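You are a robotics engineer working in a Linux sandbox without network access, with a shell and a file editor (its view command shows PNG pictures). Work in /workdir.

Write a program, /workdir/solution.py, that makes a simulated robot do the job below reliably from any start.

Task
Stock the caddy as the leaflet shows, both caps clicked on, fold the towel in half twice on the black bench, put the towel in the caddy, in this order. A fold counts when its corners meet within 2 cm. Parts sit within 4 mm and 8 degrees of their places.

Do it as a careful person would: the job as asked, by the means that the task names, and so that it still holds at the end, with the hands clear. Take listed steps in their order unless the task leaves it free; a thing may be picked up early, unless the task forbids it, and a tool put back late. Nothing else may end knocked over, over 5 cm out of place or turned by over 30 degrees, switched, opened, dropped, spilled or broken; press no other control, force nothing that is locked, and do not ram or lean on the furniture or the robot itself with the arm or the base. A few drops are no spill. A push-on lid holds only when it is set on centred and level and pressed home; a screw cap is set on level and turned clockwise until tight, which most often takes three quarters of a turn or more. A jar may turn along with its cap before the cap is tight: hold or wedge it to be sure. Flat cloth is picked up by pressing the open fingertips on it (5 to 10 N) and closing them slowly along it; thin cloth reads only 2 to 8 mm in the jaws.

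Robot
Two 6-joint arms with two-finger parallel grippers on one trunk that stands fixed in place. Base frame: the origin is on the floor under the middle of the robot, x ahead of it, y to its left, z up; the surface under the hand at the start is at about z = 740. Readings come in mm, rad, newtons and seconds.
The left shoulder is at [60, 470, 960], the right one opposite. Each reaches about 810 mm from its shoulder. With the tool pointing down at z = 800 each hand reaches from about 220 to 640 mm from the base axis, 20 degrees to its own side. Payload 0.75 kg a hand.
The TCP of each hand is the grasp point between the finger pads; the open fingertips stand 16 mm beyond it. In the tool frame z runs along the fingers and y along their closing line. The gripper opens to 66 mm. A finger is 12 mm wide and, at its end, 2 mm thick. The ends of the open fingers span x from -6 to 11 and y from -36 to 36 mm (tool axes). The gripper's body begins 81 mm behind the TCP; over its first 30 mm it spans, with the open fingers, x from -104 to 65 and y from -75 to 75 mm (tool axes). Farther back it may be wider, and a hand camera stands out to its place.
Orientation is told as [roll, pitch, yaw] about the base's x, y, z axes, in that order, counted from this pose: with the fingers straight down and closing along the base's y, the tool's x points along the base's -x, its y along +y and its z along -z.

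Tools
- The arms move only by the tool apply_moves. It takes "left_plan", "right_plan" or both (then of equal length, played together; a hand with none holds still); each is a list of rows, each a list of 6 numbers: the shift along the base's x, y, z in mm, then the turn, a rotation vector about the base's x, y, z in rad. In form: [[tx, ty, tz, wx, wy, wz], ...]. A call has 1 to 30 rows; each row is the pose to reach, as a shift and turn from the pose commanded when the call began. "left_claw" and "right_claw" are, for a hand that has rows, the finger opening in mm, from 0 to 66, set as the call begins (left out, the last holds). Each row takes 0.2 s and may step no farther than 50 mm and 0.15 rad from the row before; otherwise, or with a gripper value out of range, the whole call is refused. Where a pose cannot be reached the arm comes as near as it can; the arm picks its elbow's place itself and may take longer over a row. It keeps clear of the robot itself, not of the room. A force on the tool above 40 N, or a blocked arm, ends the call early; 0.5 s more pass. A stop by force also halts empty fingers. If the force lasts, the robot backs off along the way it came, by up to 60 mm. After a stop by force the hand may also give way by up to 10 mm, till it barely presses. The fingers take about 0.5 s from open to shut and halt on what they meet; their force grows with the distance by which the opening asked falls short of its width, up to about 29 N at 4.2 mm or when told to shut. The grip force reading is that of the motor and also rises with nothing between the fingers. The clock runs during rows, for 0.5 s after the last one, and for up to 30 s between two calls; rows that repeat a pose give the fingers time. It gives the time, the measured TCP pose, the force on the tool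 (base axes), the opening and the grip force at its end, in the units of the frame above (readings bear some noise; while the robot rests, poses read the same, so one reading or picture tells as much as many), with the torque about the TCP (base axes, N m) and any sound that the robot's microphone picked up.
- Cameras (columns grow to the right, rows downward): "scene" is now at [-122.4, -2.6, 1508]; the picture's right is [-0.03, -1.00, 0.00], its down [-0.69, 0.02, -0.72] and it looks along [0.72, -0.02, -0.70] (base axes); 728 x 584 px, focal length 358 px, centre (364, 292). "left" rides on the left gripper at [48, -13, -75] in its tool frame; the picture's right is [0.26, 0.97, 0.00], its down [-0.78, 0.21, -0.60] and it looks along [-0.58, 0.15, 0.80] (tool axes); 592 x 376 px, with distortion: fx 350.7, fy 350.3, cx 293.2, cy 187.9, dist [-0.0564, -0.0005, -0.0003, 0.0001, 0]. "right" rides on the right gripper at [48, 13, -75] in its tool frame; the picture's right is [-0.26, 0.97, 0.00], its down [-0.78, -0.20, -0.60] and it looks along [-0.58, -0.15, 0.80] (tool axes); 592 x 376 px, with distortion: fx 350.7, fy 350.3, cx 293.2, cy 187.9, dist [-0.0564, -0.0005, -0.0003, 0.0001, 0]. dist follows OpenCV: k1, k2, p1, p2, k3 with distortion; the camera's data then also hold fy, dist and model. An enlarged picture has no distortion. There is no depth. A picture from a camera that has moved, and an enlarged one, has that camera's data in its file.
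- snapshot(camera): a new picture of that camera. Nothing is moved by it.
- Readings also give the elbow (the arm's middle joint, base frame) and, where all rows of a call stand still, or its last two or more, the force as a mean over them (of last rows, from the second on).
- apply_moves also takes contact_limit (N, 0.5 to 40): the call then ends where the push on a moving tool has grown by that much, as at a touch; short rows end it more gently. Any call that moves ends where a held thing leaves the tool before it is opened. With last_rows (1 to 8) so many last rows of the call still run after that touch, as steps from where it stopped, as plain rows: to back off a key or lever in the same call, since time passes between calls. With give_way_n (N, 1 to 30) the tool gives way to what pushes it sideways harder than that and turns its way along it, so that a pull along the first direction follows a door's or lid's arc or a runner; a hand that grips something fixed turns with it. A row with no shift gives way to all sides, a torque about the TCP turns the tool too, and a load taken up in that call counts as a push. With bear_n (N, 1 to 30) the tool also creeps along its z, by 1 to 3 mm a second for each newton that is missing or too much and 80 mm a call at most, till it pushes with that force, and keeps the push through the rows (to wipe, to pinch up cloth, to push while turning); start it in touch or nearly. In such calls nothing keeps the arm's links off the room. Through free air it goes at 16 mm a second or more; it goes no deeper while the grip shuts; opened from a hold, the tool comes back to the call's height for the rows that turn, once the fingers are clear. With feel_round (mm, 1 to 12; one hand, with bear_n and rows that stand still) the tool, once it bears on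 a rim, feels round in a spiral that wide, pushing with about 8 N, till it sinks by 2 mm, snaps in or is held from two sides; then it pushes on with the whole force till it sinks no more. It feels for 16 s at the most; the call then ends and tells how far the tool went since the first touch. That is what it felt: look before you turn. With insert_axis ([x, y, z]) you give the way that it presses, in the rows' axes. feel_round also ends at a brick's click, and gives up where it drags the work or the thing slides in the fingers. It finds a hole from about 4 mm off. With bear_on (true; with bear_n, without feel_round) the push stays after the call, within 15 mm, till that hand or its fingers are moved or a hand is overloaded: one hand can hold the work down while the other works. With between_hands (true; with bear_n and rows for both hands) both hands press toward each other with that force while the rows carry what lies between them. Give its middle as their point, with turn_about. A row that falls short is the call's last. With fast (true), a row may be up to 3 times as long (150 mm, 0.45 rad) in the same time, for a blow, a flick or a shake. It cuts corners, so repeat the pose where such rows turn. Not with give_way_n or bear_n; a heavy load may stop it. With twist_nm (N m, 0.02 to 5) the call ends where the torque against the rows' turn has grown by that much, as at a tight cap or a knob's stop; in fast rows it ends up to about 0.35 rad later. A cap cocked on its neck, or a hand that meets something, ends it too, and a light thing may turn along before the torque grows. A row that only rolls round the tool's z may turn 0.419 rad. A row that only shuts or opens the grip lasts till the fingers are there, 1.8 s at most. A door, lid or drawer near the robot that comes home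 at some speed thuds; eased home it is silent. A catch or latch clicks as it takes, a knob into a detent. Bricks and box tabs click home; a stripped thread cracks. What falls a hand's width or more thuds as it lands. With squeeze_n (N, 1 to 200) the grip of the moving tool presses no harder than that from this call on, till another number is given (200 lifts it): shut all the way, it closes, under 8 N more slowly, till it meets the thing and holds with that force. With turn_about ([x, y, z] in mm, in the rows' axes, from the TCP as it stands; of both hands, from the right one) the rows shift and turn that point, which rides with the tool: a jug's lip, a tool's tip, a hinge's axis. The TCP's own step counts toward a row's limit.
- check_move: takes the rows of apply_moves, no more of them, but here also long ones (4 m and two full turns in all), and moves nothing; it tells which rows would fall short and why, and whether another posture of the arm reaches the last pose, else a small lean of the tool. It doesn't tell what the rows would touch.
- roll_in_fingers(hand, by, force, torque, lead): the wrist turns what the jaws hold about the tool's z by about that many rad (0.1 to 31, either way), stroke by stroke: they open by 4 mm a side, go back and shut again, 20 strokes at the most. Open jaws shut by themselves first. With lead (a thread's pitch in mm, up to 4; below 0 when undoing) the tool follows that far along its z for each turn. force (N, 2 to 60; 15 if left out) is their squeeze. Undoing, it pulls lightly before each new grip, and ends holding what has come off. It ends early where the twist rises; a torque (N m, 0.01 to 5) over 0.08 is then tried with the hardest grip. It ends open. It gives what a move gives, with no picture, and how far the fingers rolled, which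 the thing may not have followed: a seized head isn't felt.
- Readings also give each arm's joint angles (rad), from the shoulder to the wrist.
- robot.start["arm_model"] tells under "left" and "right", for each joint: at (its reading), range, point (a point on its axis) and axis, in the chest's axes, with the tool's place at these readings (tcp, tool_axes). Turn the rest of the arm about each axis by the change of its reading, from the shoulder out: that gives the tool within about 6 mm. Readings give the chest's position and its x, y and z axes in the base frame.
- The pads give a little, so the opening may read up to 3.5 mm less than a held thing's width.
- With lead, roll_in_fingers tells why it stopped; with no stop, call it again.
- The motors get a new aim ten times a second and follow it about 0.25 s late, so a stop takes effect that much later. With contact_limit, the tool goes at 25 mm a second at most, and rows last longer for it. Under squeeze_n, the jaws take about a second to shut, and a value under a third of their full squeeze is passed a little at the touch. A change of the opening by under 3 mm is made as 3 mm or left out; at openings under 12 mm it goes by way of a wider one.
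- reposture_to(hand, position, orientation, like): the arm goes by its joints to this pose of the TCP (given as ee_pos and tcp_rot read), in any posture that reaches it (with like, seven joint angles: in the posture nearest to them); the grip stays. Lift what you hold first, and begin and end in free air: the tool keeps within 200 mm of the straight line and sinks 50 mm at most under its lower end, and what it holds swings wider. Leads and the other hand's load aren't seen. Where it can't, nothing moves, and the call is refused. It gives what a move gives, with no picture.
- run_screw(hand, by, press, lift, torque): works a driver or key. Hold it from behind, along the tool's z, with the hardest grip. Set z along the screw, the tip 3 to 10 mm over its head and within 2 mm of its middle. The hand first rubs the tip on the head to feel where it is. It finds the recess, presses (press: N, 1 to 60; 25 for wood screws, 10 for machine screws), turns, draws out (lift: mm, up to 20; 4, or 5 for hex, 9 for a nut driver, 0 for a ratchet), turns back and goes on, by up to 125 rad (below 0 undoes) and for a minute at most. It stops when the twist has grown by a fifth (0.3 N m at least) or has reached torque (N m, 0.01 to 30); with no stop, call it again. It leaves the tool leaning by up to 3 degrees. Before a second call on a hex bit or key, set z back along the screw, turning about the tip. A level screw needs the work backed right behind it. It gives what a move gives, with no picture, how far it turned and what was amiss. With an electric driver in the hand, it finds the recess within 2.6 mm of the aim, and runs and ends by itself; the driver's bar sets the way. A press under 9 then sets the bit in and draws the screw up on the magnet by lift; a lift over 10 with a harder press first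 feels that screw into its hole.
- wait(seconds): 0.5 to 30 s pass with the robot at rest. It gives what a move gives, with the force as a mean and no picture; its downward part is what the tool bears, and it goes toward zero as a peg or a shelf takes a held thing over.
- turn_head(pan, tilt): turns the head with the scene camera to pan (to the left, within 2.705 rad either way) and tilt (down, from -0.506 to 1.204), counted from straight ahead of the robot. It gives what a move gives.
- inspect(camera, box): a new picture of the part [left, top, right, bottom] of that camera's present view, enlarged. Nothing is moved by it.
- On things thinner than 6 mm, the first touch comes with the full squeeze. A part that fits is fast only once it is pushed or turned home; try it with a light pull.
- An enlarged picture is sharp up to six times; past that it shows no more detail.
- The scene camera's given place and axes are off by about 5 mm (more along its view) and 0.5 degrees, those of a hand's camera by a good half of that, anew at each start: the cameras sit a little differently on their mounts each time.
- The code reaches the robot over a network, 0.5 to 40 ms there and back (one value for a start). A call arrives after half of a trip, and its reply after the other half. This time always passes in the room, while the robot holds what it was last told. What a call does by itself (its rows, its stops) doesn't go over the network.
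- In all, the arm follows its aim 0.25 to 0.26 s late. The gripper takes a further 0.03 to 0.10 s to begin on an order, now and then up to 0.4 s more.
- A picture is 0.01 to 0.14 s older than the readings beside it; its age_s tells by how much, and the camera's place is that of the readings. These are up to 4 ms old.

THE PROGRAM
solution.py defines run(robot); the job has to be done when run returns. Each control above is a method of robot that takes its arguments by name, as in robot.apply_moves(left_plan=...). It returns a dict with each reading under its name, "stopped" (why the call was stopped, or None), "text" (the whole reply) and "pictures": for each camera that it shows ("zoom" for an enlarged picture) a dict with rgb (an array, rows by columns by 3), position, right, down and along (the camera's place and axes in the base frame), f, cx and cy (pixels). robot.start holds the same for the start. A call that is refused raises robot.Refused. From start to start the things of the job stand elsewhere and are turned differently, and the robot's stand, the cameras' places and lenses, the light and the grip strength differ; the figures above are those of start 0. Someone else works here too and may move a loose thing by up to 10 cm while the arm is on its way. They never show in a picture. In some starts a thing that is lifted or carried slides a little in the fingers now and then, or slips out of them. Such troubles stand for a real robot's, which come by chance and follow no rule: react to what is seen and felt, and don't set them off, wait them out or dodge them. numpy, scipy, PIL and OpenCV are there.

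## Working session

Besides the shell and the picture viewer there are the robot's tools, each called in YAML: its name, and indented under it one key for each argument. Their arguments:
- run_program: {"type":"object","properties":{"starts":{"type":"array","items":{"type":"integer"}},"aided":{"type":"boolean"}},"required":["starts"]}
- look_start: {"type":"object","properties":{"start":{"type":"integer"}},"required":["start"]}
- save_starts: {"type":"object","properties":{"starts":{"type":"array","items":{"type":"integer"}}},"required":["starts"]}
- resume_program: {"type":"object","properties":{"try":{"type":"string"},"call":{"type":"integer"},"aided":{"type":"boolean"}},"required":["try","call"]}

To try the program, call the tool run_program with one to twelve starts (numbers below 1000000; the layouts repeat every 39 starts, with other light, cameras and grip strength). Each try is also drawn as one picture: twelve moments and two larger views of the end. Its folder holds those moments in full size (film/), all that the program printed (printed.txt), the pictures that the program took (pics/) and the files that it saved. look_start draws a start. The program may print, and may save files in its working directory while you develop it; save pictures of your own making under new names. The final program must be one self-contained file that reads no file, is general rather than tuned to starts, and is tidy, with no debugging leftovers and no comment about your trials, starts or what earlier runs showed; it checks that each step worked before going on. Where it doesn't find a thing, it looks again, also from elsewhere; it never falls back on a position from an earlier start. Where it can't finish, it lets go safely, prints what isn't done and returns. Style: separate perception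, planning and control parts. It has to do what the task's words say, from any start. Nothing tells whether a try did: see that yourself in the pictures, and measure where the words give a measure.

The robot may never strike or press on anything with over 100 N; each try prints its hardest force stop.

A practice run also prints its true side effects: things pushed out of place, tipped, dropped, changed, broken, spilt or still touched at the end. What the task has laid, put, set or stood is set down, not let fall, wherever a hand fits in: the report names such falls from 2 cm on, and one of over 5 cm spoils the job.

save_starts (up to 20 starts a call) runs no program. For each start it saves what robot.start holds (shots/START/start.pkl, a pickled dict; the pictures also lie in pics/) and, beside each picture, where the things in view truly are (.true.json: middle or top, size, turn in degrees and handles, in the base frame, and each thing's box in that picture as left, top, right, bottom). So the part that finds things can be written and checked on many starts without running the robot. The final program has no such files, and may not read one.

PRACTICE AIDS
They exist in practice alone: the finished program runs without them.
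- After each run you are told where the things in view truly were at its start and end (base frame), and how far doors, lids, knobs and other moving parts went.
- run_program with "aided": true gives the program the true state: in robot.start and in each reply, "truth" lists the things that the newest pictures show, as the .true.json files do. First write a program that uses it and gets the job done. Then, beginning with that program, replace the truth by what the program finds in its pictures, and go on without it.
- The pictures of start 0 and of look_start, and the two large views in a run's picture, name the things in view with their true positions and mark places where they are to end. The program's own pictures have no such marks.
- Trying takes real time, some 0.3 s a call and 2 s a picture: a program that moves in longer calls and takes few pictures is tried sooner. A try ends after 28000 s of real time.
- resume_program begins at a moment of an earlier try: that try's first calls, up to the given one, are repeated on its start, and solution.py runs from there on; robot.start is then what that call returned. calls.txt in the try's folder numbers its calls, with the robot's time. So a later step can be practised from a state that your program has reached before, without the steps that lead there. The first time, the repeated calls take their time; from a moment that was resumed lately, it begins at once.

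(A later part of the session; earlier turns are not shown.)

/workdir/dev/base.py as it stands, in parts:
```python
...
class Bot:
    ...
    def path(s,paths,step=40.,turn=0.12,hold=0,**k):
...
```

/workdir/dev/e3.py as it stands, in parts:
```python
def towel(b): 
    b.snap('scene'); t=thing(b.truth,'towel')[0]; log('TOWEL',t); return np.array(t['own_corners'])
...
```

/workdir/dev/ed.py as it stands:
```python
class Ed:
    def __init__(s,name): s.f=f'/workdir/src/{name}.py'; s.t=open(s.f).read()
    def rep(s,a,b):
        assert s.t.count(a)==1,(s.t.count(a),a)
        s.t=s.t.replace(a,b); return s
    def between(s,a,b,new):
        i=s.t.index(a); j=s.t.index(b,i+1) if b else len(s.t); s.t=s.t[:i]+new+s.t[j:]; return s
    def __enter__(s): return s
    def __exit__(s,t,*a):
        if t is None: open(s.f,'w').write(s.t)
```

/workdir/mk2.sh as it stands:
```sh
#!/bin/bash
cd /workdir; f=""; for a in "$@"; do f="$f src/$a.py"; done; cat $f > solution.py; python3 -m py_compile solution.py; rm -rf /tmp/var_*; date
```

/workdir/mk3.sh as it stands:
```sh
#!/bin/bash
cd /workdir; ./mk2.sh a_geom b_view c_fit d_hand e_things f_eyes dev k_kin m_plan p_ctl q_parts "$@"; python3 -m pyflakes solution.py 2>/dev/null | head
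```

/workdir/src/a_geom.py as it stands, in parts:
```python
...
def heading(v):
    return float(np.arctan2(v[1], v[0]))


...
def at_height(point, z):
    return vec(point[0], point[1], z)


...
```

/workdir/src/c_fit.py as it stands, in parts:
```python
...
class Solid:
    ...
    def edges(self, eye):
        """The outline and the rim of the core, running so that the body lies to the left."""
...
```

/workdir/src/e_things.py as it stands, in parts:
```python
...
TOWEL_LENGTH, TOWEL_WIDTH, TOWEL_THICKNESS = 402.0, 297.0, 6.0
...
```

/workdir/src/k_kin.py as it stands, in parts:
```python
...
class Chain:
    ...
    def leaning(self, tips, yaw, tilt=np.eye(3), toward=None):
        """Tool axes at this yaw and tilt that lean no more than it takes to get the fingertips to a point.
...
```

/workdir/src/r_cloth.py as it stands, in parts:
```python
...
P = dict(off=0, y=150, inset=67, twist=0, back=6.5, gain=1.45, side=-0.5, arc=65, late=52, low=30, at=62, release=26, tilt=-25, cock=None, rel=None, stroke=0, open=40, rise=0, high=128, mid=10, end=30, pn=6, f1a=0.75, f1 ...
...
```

run_program:
  starts: [3,15,30,36,26,33,66,563,537,506,533,524]
  aided: true

```text
start 3: the program ran to its end; ended at 496 s after 470 calls; force stops 0; side effects: none; picture: runs/062_start3/film.png
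truly, at the start (base frame, mm): round brush middle [304.0, 242.0, 768.0], turned -52.0 degrees; red tape roll middle [310.0, 378.0, 749.0], turned -46.0 degrees; blue tape roll middle [644.0, 268.0, 749.0], turned -20.0 degrees; waste bag roll middle [240.0, 462.0, 770.0], turned 151.0 degrees; peg cap middle [223.0, 308.0, 748.0], turned -29.0 degrees; peg cap middle [552.0, 327.0, 748.0], turned 95.0 degrees; towel middle [369.0, -27.0, 743.0], its own corners [[236.0, 195.0, 743.0], [201.0, -206.0, 743.0], [496.0, -241.0, 743.0], [531.0, 159.0, 743.0]], 100% lying open; black bench top [514.0, -30.0, 740.0], turned 0.0 degrees; caddy top [360.0, -375.0, 744.0], turned -90.0 degrees; caddy middle [398.0, -375.0, 790.0], turned -90.0 degrees
truly, at the end (base frame, mm): round brush middle [521.0, -303.0, 780.0], turned -115.0 degrees; red tape roll middle [523.0, -379.0, 779.0], turned -140.0 degrees; blue tape roll middle [523.0, -378.0, 798.0], turned -114.0 degrees; waste bag roll middle [522.0, -449.0, 800.0], turned 31.0 degrees; peg cap middle [522.0, -379.0, 818.0], turned -127.0 degrees; peg cap middle [522.0, -449.0, 840.0], turned -12.0 degrees; towel middle [356.0, -387.0, 758.0], its own corners [[281.0, -303.0, 768.0], [279.0, -308.0, 747.0], [275.0, -300.0, 752.0], [274.0, -295.0, 760.0]], 26% lying open; black bench top [514.0, -30.0, 740.0], turned 0.0 degrees; caddy top [360.0, -375.0, 744.0], turned -90.0 degrees; caddy middle [398.0, -375.0, 790.0], turned -90.0 degrees; leaflet middle [740.0, -407.0, 873.0], turned -91.0 degrees
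The caddy is stocked and the folded towel lies in it.

start 15: the program ran to its end; ended at 508 s after 456 calls; force stops 0; side effects: none; picture: runs/062_start15/film.png
truly, at the start (base frame, mm): round brush middle [697.0, 350.0, 768.0], turned -23.0 degrees; red tape roll middle [594.0, 323.0, 749.0], turned 7.0 degrees; blue tape roll middle [426.0, 238.0, 749.0], turned -90.0 degrees; waste bag roll middle [565.0, 233.0, 770.0], turned -97.0 degrees; peg cap middle [333.0, 224.0, 748.0], turned 162.0 degrees; peg cap middle [680.0, 186.0, 748.0], turned -170.0 degrees; towel middle [467.0, -38.0, 743.0], its own corners [[307.0, 166.0, 743.0], [321.0, -236.0, 743.0], [618.0, -236.0, 743.0], [604.0, 166.0, 743.0]], 100% lying open; black bench top [614.0, -30.0, 740.0], turned 0.0 degrees; caddy top [460.0, -375.0, 744.0], turned -90.0 degrees; caddy middle [498.0, -375.0, 790.0], turned -90.0 degrees
truly, at the end (base frame, mm): round brush middle [622.0, -305.0, 780.0], turned -107.0 degrees; red tape roll middle [623.0, -379.0, 779.0], turned -79.0 degrees; blue tape roll middle [623.0, -379.0, 798.0], turned -163.0 degrees; waste bag roll middle [622.0, -449.0, 800.0], turned -171.0 degrees; peg cap middle [622.0, -379.0, 818.0], turned 103.0 degrees; peg cap middle [622.0, -449.0, 840.0], turned 104.0 degrees; towel middle [458.0, -394.0, 759.0], its own corners [[387.0, -326.0, 774.0], [391.0, -305.0, 747.0], [385.0, -295.0, 751.0], [375.0, -307.0, 764.0]], 27% lying open; black bench top [614.0, -30.0, 740.0], turned 0.0 degrees; caddy top [460.0, -375.0, 744.0], turned -90.0 degrees; caddy middle [498.0, -375.0, 790.0], turned -90.0 degrees
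The caddy is stocked and the folded towel lies in it.

start 30: the program ran to its end; ended at 554 s after 487 calls; force stops 0; side effects: none; picture: runs/062_start30/film.png
truly, at the start (base frame, mm): round brush middle [310.0, 410.0, 768.0], turned 26.0 degrees; red tape roll middle [675.0, 265.0, 749.0], turned -99.0 degrees; blue tape roll middle [539.0, 311.0, 749.0], turned -87.0 degrees; waste bag roll middle [588.0, 238.0, 770.0], turned -40.0 degrees; peg cap middle [346.0, 257.0, 748.0], turned 78.0 degrees; peg cap middle [390.0, 355.0, 748.0], turned 82.0 degrees; towel middle [406.0, -28.0, 743.0], its own corners [[253.0, 180.0, 743.0], [255.0, -222.0, 743.0], [552.0, -230.0, 743.0], [550.0, 172.0, 743.0]], 100% lying open; black bench top [564.0, -30.0, 740.0], turned 0.0 degrees; caddy top [410.0, -375.0, 744.0], turned -90.0 degrees; caddy middle [448.0, -375.0, 790.0], turned -90.0 degrees
truly, at the end (base frame, mm): round brush middle [570.0, -302.0, 780.0], turned -61.0 degrees; red tape roll middle [573.0, -377.0, 779.0], turned 164.0 degrees; blue tape roll middle [573.0, -377.0, 798.0], turned 177.0 degrees; waste bag roll middle [572.0, -448.0, 800.0], turned -135.0 degrees; peg cap middle [572.0, -377.0, 818.0], turned 10.0 degrees; peg cap middle [572.0, -447.0, 840.0], turned -26.0 degrees; towel middle [391.0, -392.0, 759.0], its own corners [[310.0, -320.0, 765.0], [312.0, -311.0, 747.0], [311.0, -310.0, 753.0], [306.0, -306.0, 759.0]], 25% lying open; black bench top [564.0, -30.0, 740.0], turned 0.0 degrees; caddy top [410.0, -374.0, 744.0], turned -90.0 degrees; caddy middle [448.0, -374.0, 790.0], turned -90.0 degrees
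The caddy is stocked and the folded towel lies in it.

start 36: the program ran to its end; ended at 539 s after 476 calls; force stops 0; side effects: none; picture: runs/062_start36/film.png
truly, at the start (base frame, mm): round brush middle [288.0, 407.0, 768.0], turned -9.0 degrees; red tape roll middle [334.0, 327.0, 749.0], turned -116.0 degrees; blue tape roll middle [329.0, 232.0, 749.0], turned -76.0 degrees; waste bag roll middle [440.0, 351.0, 770.0], turned 137.0 degrees; peg cap middle [672.0, 186.0, 748.0], turned 80.0 degrees; peg cap middle [258.0, 285.0, 748.0], turned -100.0 degrees; towel middle [375.0, -35.0, 743.0], its own corners [[216.0, 169.0, 743.0], [229.0, -233.0, 743.0], [526.0, -233.0, 743.0], [513.0, 169.0, 743.0]], 100% lying open; black bench top [514.0, -30.0, 740.0], turned 0.0 degrees; caddy top [360.0, -375.0, 744.0], turned -90.0 degrees; caddy middle [398.0, -375.0, 790.0], turned -90.0 degrees
truly, at the end (base frame, mm): round brush middle [515.0, -307.0, 780.0], turned -101.0 degrees; red tape roll middle [516.0, -381.0, 779.0], turned 153.0 degrees; blue tape roll middle [516.0, -382.0, 798.0], turned -148.0 degrees; waste bag roll middle [513.0, -451.0, 800.0], turned 33.0 degrees; peg cap middle [513.0, -452.0, 840.0], turned -25.0 degrees; peg cap middle [515.0, -382.0, 818.0], turned -172.0 degrees; towel middle [357.0, -396.0, 760.0], its own corners [[274.0, -326.0, 767.0], [284.0, -319.0, 747.0], [277.0, -308.0, 751.0], [271.0, -314.0, 761.0]], 26% lying open; black bench top [514.0, -30.0, 740.0], turned 0.0 degrees; caddy top [353.0, -374.0, 744.0], turned -91.0 degrees; caddy middle [391.0, -375.0, 790.0], turned -91.0 degrees; leaflet middle [715.0, -346.0, 873.0], turned -90.0 degrees
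truly, parts that move: mailer tuck flap turns from 90 (shut) to 0 (open) degrees: -0 at the start, -0 to -0 on the way, -0 at the end
The caddy is stocked and the folded towel lies in it.

start 26: the program ran to its end; ended at 544 s after 510 calls; force stops 0; side effects: none; picture: runs/062_start26/film.png
truly, at the start (base frame, mm): round brush middle [318.0, 218.0, 768.0], turned 52.0 degrees; red tape roll middle [491.0, 274.0, 749.0], turned -162.0 degrees; blue tape roll middle [490.0, 405.0, 749.0], turned -164.0 degrees; waste bag roll middle [422.0, 269.0, 770.0], turned -80.0 degrees; peg cap middle [316.0, 344.0, 748.0], turned 76.0 degrees; peg cap middle [550.0, 197.0, 748.0], turned -121.0 degrees; towel middle [427.0, -93.0, 743.0], its own corners [[274.0, 115.0, 743.0], [276.0, -287.0, 743.0], [573.0, -295.0, 743.0], [571.0, 107.0, 743.0]], 100% lying open; black bench top [564.0, -80.0, 740.0], turned 0.0 degrees; caddy top [410.0, -425.0, 744.0], turned -90.0 degrees
truly, at the end (base frame, mm): round brush middle [570.0, -353.0, 780.0], turned -11.0 degrees; red tape roll middle [573.0, -428.0, 779.0], turned 112.0 degrees; blue tape roll middle [573.0, -428.0, 798.0], turned 88.0 degrees; waste bag roll middle [572.0, -499.0, 800.0], turned 178.0 degrees; peg cap middle [572.0, -429.0, 818.0], turned -29.0 degrees; peg cap middle [572.0, -499.0, 840.0], turned 140.0 degrees; towel middle [425.0, -445.0, 760.0], its own corners [[338.0, -374.0, 767.0], [344.0, -379.0, 747.0], [333.0, -370.0, 752.0], [332.0, -368.0, 759.0]], 25% lying open; black bench top [564.0, -80.0, 740.0], turned 0.0 degrees; caddy top [410.0, -425.0, 744.0], turned -90.0 degrees; caddy middle [448.0, -425.0, 790.0], turned -90.0 degrees
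The caddy is stocked and the folded towel lies in it.

start 33: the program ran to its end; ended at 577 s after 504 calls; force stops 0; side effects: none; picture: runs/062_start33/film.png
truly, at the start (base frame, mm): round brush middle [547.0, 324.0, 768.0], turned -30.0 degrees; red tape roll middle [457.0, 328.0, 749.0], turned 52.0 degrees; blue tape roll middle [458.0, 230.0, 749.0], turned 93.0 degrees; waste bag roll middle [285.0, 375.0, 770.0], turned -94.0 degrees; peg cap middle [377.0, 254.0, 748.0], turned -42.0 degrees; peg cap middle [537.0, 445.0, 748.0], turned -96.0 degrees; towel middle [406.0, -43.0, 743.0], its own corners [[260.0, 170.0, 743.0], [249.0, -232.0, 743.0], [546.0, -249.0, 743.0], [556.0, 152.0, 743.0]], 100% lying open; black bench top [564.0, -30.0, 740.0], turned 0.0 degrees; caddy top [410.0, -375.0, 744.0], turned -90.0 degrees; caddy middle [448.0, -375.0, 790.0], turned -90.0 degrees
truly, at the end (base frame, mm): round brush middle [571.0, -304.0, 780.0], turned -120.0 degrees; red tape roll middle [573.0, -379.0, 779.0], turned -41.0 degrees; blue tape roll middle [573.0, -380.0, 798.0], turned 12.0 degrees; waste bag roll middle [572.0, -449.0, 800.0], turned 174.0 degrees; peg cap middle [572.0, -379.0, 818.0], turned -121.0 degrees; peg cap middle [573.0, -449.0, 840.0], turned 153.0 degrees; towel middle [400.0, -386.0, 758.0], its own corners [[308.0, -331.0, 767.0], [316.0, -318.0, 747.0], [307.0, -307.0, 751.0], [303.0, -318.0, 760.0]], 27% lying open; black bench top [564.0, -30.0, 740.0], turned 0.0 degrees; caddy top [410.0, -376.0, 744.0], turned -90.0 degrees; caddy middle [448.0, -376.0, 790.0], turned -90.0 degrees
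The caddy is stocked and the folded towel lies in it.

start 66: the program ran to its end; ended at 560 s after 499 calls; force stops 0; side effects: none; picture: runs/062_start66/film.png
truly, at the start (base frame, mm): round brush middle [417.0, 453.0, 768.0], turned -120.0 degrees; red tape roll middle [681.0, 152.0, 749.0], turned -125.0 degrees; blue tape roll middle [342.0, 334.0, 749.0], turned 35.0 degrees; waste bag roll middle [481.0, 223.0, 770.0], turned -109.0 degrees; peg cap middle [618.0, 357.0, 748.0], turned 127.0 degrees; peg cap middle [593.0, 235.0, 748.0], turned -39.0 degrees; towel middle [470.0, -26.0, 743.0], its own corners [[329.0, 191.0, 743.0], [309.0, -211.0, 743.0], [605.0, -236.0, 743.0], [625.0, 166.0, 743.0]], 100% lying open; black bench top [614.0, -30.0, 740.0], turned 0.0 degrees; caddy top [460.0, -375.0, 744.0], turned -90.0 degrees
truly, at the end (base frame, mm): round brush middle [621.0, -304.0, 780.0], turned 151.0 degrees; red tape roll middle [624.0, -379.0, 779.0], turned 161.0 degrees; blue tape roll middle [624.0, -380.0, 798.0], turned -56.0 degrees; waste bag roll middle [624.0, -449.0, 800.0], turned 174.0 degrees; peg cap middle [624.0, -379.0, 818.0], turned 40.0 degrees; peg cap middle [624.0, -449.0, 840.0], turned -119.0 degrees; towel middle [437.0, -383.0, 758.0], its own corners [[357.0, -307.0, 766.0], [358.0, -306.0, 747.0], [352.0, -298.0, 752.0], [353.0, -296.0, 759.0]], 27% lying open; black bench top [614.0, -30.0, 740.0], turned 0.0 degrees; caddy top [462.0, -377.0, 744.0], turned -89.0 degrees; caddy middle [499.0, -376.0, 790.0], turned -89.0 degrees
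The caddy is stocked and the folded towel lies in it.

start 563: the program ran to its end; ended at 548 s after 478 calls; force stops 0; side effects: none; picture: runs/062_start563/film.png
truly, at the start (base frame, mm): round brush middle [530.0, 409.0, 768.0], turned 131.0 degrees; red tape roll middle [734.0, 240.0, 749.0], turned 179.0 degrees; blue tape roll middle [470.0, 252.0, 749.0], turned -136.0 degrees; waste bag roll middle [643.0, 308.0, 770.0], turned -72.0 degrees; peg cap middle [344.0, 235.0, 748.0], turned 56.0 degrees; peg cap middle [554.0, 213.0, 748.0], turned -97.0 degrees; towel middle [498.0, -37.0, 743.0], its own corners [[348.0, 174.0, 743.0], [345.0, -229.0, 743.0], [642.0, -241.0, 743.0], [645.0, 161.0, 743.0]], 100% lying open; black bench top [614.0, -30.0, 740.0], turned 0.0 degrees; caddy top [460.0, -375.0, 744.0], turned -90.0 degrees; caddy middle [498.0, -375.0, 790.0], turned -90.0 degrees
truly, at the end (base frame, mm): round brush middle [621.0, -304.0, 780.0], turned 52.0 degrees; red tape roll middle [624.0, -379.0, 779.0], turned 100.0 degrees; blue tape roll middle [624.0, -380.0, 798.0], turned 158.0 degrees; waste bag roll middle [623.0, -449.0, 800.0], turned -161.0 degrees; peg cap middle [623.0, -379.0, 818.0], turned 3.0 degrees; peg cap middle [624.0, -449.0, 840.0], turned -172.0 degrees; towel middle [458.0, -401.0, 761.0], its own corners [[389.0, -317.0, 767.0], [381.0, -326.0, 747.0], [382.0, -312.0, 751.0], [384.0, -308.0, 759.0]], 25% lying open; black bench top [614.0, -30.0, 740.0], turned 0.0 degrees; caddy top [461.0, -376.0, 744.0], turned -90.0 degrees; caddy middle [499.0, -376.0, 790.0], turned -90.0 degrees
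Setback: a move was cut short (stopped in row 5 (right hand): the held thing left the tool; the commanded pose is now the measured one)
The caddy is stocked and the folded towel lies in it.

start 537: the program ran to its end; ended at 568 s after 530 calls; force stops 0; side effects: none; picture: runs/062_start537/film.png
truly, at the start (base frame, mm): round brush middle [310.0, 410.0, 768.0], turned 26.0 degrees; red tape roll middle [675.0, 265.0, 749.0], turned -99.0 degrees; blue tape roll middle [539.0, 311.0, 749.0], turned -87.0 degrees; waste bag roll middle [588.0, 238.0, 770.0], turned -40.0 degrees; peg cap middle [346.0, 257.0, 748.0], turned 78.0 degrees; peg cap middle [390.0, 355.0, 748.0], turned 82.0 degrees; towel middle [406.0, -28.0, 743.0], its own corners [[253.0, 180.0, 743.0], [255.0, -222.0, 743.0], [552.0, -230.0, 743.0], [550.0, 172.0, 743.0]], 100% lying open; black bench top [564.0, -30.0, 740.0], turned 0.0 degrees; caddy top [410.0, -375.0, 744.0], turned -90.0 degrees
truly, at the end (base frame, mm): round brush middle [571.0, -304.0, 780.0], turned -40.0 degrees; red tape roll middle [573.0, -379.0, 779.0], turned 159.0 degrees; blue tape roll middle [573.0, -379.0, 798.0], turned -180.0 degrees; waste bag roll middle [572.0, -448.0, 800.0], turned -148.0 degrees; peg cap middle [572.0, -379.0, 818.0], turned 6.0 degrees; peg cap middle [572.0, -449.0, 840.0], turned -20.0 degrees; towel middle [397.0, -386.0, 758.0], its own corners [[327.0, -295.0, 767.0], [324.0, -304.0, 747.0], [324.0, -294.0, 752.0], [321.0, -290.0, 759.0]], 26% lying open; black bench top [564.0, -30.0, 740.0], turned 0.0 degrees; caddy top [410.0, -375.0, 744.0], turned -90.0 degrees; caddy middle [448.0, -375.0, 790.0], turned -90.0 degrees
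Setback: a move was cut short (stopped in row 5 (left hand): the held thing left the tool; the commanded pose is now the measured one)
The caddy is stocked and the folded towel lies in it.

start 506: the program ran to its end; ended at 526 s after 468 calls; force stops 0; side effects: none; picture: runs/062_start506/film.png
truly, at the start (base frame, mm): round brush middle [323.0, 252.0, 768.0], turned 32.0 degrees; red tape roll middle [356.0, 358.0, 749.0], turned 57.0 degrees; blue tape roll middle [456.0, 348.0, 749.0], turned -45.0 degrees; waste bag roll middle [408.0, 265.0, 770.0], turned 152.0 degrees; peg cap middle [475.0, 168.0, 748.0], turned 14.0 degrees; peg cap middle [553.0, 228.0, 748.0], turned 79.0 degrees; towel middle [419.0, -76.0, 743.0], its own corners [[248.0, 118.0, 743.0], [285.0, -282.0, 743.0], [582.0, -264.0, 743.0], [544.0, 136.0, 743.0]], 100% lying open; black bench top [564.0, -80.0, 740.0], turned 0.0 degrees; caddy top [410.0, -425.0, 744.0], turned -90.0 degrees
truly, at the end (base frame, mm): round brush middle [571.0, -354.0, 780.0], turned -42.0 degrees; red tape roll middle [573.0, -430.0, 779.0], turned -42.0 degrees; blue tape roll middle [573.0, -430.0, 798.0], turned -149.0 degrees; waste bag roll middle [572.0, -499.0, 800.0], turned 54.0 degrees; peg cap middle [572.0, -499.0, 840.0], turned -77.0 degrees; peg cap middle [572.0, -429.0, 818.0], turned -14.0 degrees; towel middle [410.0, -443.0, 759.0], its own corners [[330.0, -368.0, 766.0], [334.0, -368.0, 747.0], [327.0, -356.0, 751.0], [326.0, -360.0, 759.0]], 25% lying open; black bench top [564.0, -80.0, 740.0], turned 0.0 degrees; caddy top [410.0, -425.0, 744.0], turned -90.0 degrees; caddy middle [448.0, -425.0, 790.0], turned -90.0 degrees
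The caddy is stocked and the folded towel lies in it.

start 533: the program ran to its end; ended at 567 s after 507 calls; force stops 0; side effects: none; picture: runs/062_start533/film.png
truly, at the start (base frame, mm): round brush middle [318.0, 218.0, 768.0], turned 52.0 degrees; red tape roll middle [491.0, 274.0, 749.0], turned -162.0 degrees; blue tape roll middle [490.0, 405.0, 749.0], turned -164.0 degrees; waste bag roll middle [422.0, 269.0, 770.0], turned -80.0 degrees; peg cap middle [316.0, 344.0, 748.0], turned 76.0 degrees; peg cap middle [550.0, 197.0, 748.0], turned -121.0 degrees; towel middle [427.0, -93.0, 743.0], its own corners [[274.0, 115.0, 743.0], [276.0, -287.0, 743.0], [573.0, -295.0, 743.0], [571.0, 107.0, 743.0]], 100% lying open; black bench top [564.0, -80.0, 740.0], turned 0.0 degrees; caddy top [410.0, -425.0, 744.0], turned -90.0 degrees; caddy middle [448.0, -425.0, 790.0], turned -90.0 degrees
truly, at the end (base frame, mm): round brush middle [571.0, -353.0, 780.0], turned -14.0 degrees; red tape roll middle [574.0, -428.0, 779.0], turned 104.0 degrees; blue tape roll middle [574.0, -429.0, 798.0], turned 29.0 degrees; waste bag roll middle [573.0, -498.0, 800.0], turned 176.0 degrees; peg cap middle [573.0, -429.0, 818.0], turned -17.0 degrees; peg cap middle [573.0, -499.0, 840.0], turned 140.0 degrees; towel middle [420.0, -447.0, 760.0], its own corners [[333.0, -376.0, 765.0], [345.0, -371.0, 747.0], [339.0, -363.0, 752.0], [332.0, -363.0, 759.0]], 25% lying open; black bench top [564.0, -80.0, 740.0], turned 0.0 degrees; caddy top [411.0, -426.0, 744.0], turned -90.0 degrees; caddy middle [449.0, -426.0, 790.0], turned -90.0 degrees
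The caddy is stocked and the folded towel lies in it.

start 524: the program ran to its end; ended at 526 s after 482 calls; force stops 0; side effects: none; picture: runs/062_start524/film.png
truly, at the start (base frame, mm): round brush middle [530.0, 409.0, 768.0], turned 131.0 degrees; red tape roll middle [734.0, 240.0, 749.0], turned 179.0 degrees; blue tape roll middle [470.0, 252.0, 749.0], turned -136.0 degrees; waste bag roll middle [643.0, 308.0, 770.0], turned -72.0 degrees; peg cap middle [344.0, 235.0, 748.0], turned 56.0 degrees; peg cap middle [554.0, 213.0, 748.0], turned -97.0 degrees; towel middle [498.0, -37.0, 743.0], its own corners [[348.0, 174.0, 743.0], [345.0, -229.0, 743.0], [642.0, -241.0, 743.0], [645.0, 161.0, 743.0]], 100% lying open; black bench top [614.0, -30.0, 740.0], turned 0.0 degrees; caddy top [460.0, -375.0, 744.0], turned -90.0 degrees; caddy middle [498.0, -375.0, 790.0], turned -90.0 degrees
truly, at the end (base frame, mm): round brush middle [620.0, -304.0, 780.0], turned 45.0 degrees; red tape roll middle [623.0, -380.0, 779.0], turned 97.0 degrees; blue tape roll middle [623.0, -380.0, 798.0], turned 157.0 degrees; waste bag roll middle [621.0, -448.0, 800.0], turned -156.0 degrees; peg cap middle [622.0, -449.0, 840.0], turned -9.0 degrees; peg cap middle [622.0, -379.0, 818.0], turned -167.0 degrees; towel middle [451.0, -390.0, 759.0], its own corners [[370.0, -320.0, 766.0], [369.0, -314.0, 747.0], [364.0, -303.0, 752.0], [367.0, -307.0, 759.0]], 26% lying open; black bench top [614.0, -30.0, 740.0], turned 0.0 degrees; caddy top [460.0, -375.0, 744.0], turned -90.0 degrees; caddy middle [497.0, -375.0, 790.0], turned -90.0 degrees
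The caddy is stocked and the folded towel lies in it.
```

```bash
cd /workdir && ls runs | tail -13; cat dev/r2.sh; dev/r2.sh 062
```

```text
061_start1
062_start15
062_start26
062_start3
062_start30
062_start33
062_start36
062_start506
062_start524
062_start533
062_start537
062_start563
062_start66
#!/bin/bash
cd /workdir; for r in runs/$1_*; do echo -n "$(basename $r | sed 's/.*start//'): "; grep -h "^RES" $r/log.txt | grep -v "stocked\|undone 0\|RES is\|^RES $\|RES sh\|RES op\|RES W" | sed 's/RES //; s/ sl .*//' | tr '\n' '|' | sed 's/\.0\b//g; s/, /,/g; s/a move was cut short (stopped in row//g'; echo; done
15: RES|F1 [15,-18] [2,-18]|mv 19 3|2 31 [[-6,12],[2,-18],[13,-8]]|3 31 [[4,21],[6,-10],[16,2]]|
26: RES|F1 [8,-15] [7,-12]|mv 9 5|2 20 [[1,-6],[7,-13],[6,-19]]|3 16 [[6,-5],[11,-9],[12,-11]]|
3: RES|F1 [8,-10] [5,-10]|mv 23 3|2 15 [[-5,-4],[4,-10],[2,-15]]|3 14 [[-2,-5],[4,-8],[5,-13]]|
30: RES|F1 [7,-10] [0,-10]|mv 17 4|2 14 [[0,1],[0,-11],[6,-12]]|3 15 [[2,9],[1,-1],[6,-5]]|
33: RES|F1 [8,-14] [3,-11]|mv 24 3|2 16 [[-4,1],[3,-11],[4,-13]]|3 24 [[8,13],[9,-11],[13,-0]]|
36: RES|F1 [11,-14] [5,-12]|mv 11 2|2 19 [[2,-5],[5,-12],[9,-17]]|3 18 [[10,7],[7,-11],[13,-5]]|
506: RES|F1 [7,-14] [6,-13]|mv 19 2|2 15 [[0,-5],[7,-13],[6,-14]]|3 14 [[4,-0],[7,-12],[8,-8]]|
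524: RES|F1 [7,-12] [2,-11]|mv 23 0|2 16 [[-8,0],[3,-11],[-2,-12]]|3 18 [[-1,6],[5,-11],[2,-7]]|
533: RES|F1 [5,-14] [5,-12]|mv 7 7|2 19 [[7,-4],[6,-11],[10,-16]]|3 15 [[12,5],[6,-8],[13,-8]]|
537: RES|FAIL 35  5 (left hand): the held thing lef|F1 [7,-14] [-1,-14]|mv 14 6|2 19 [[-6,-7],[-1,-13],[1,-19]]|3 14 [[-3,-9],[-0,-10],[3,-14]]|
563: RES|FAIL 346  5 (right hand): the held thing le|F1 [8,-7] [5,-5]|mv 20 1|2 16 [[-6,5],[5,-6],[2,-8]]|3 18 [[-8,-9],[-1,-14],[-3,-18]]|
66: RES|F1 [7,-11] [4,-10]|mv 19 1|2 16 [[-3,-4],[4,-11],[1,-16]]|3 12 [[1,1],[6,-8],[5,-10]]|
```

```bash
cd /workdir && cat src/x_k.py && python3 - <<'E'
import sys; sys.path.insert(0,'dev')
from ed import Ed
with Ed('r_cloth') as e:
    e.rep("f1z=7, f1s=22)", "f1z=7, f1s=22, f1yaw=0.0, f1in=16, f1keep=0)")
    e.rep("""            tips = at_height(edges[arm] + 16 * inward[arm], towel.top + 1)
            spots[arm] = tips, arm.chain.leaning(tips, heading(inward[arm]))""","""            tips = at_height(edges[arm] + P["f1in"] * inward[arm], towel.top + 1)
            spots[arm] = tips, arm.chain.leaning(tips, heading(inward[arm]) + P["f1yaw"])""")
    e.rep("side * (TOWEL_LENGTH / 2 - 17)", "side * (TOWEL_LENGTH / 2 - P[\"f1in\"] - 1)")
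E
cat > src/x_v.py <<'E'
B={"f1in":20}
VARS=[{**B,"f1yaw":y} for y in (-0.25,0.25,-0.12,0.12)]
E
./mk3.sh r_cloth x_v s_job x_k; rm -rf /tmp/var_k
```

```text
CL=[0]
def clear2(rig):
    L=rig.left; k=0
    rig.call('snapshot',camera='scene')
    for t in sorted([t for t in TRUTH if 'size' in t and 'centre' in t and t['name'] in NAMES.values()],key=lambda t:-t['size'][2]):
        c=np.array(t['centre'])
        if 270<c[0]<570 and c[1]<435:
            r=tool_axes(0); g=at_height(c,740+max(22,t['size'][2]-15)); h=vec(345+60*CL[0],515-0*CL[0],g[2]+1); k+=1; CL[0]+=1
            rig.follow({L:[(g+90*UP,r),(g,r)]},left_claw=66,speed=240); rig.claw([L],0,2)
            rig.follow({L:[(g+75*UP,r),(h+75*UP,r),(h,r)]},speed=240); rig.claw([L],66,1); rig.move(L,h+80*UP,speed=240)
    return k
def run(robot):
    dev_variant()
    END_PINCH.least=STACK_PINCH.least=1.5
    job=Job(robot); rig,st,fo=job.rig,job.stocker,job.folder
    for a in rig.arms.values(): rig.anchor(a)
    for _ in range(4):
        if not clear2(rig): break
    job.prepare(); t=fo.see()[0]; C=dev_corners(); d=at_height(C.mean(0)-np.mean([t.corner(a,b) for a in(1,-1) for b in(1,-1)],0),0)
    for a in rig.arms.values(): a.offset.learn(t.middle,t.middle+d)
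    T=truth('caddy','top')
    if T: st.arm.offset.learn(st.caddy.origin,at_height(T[0]['top'],740))
    steps=[("the towel's first fold", fo.advance, lambda: fo.folds >= 1, 1),("the towel's second fold", fo.advance, lambda: fo.folds >= 2, 1),("the towel in the caddy", fo.advance, lambda: fo.stowed, 1)][:P.get('n',3)]
    while steps and job.keep_at(*steps[0][1:]):
        dev_step(steps[0][0], job); steps.pop(0)
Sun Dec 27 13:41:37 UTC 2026
```

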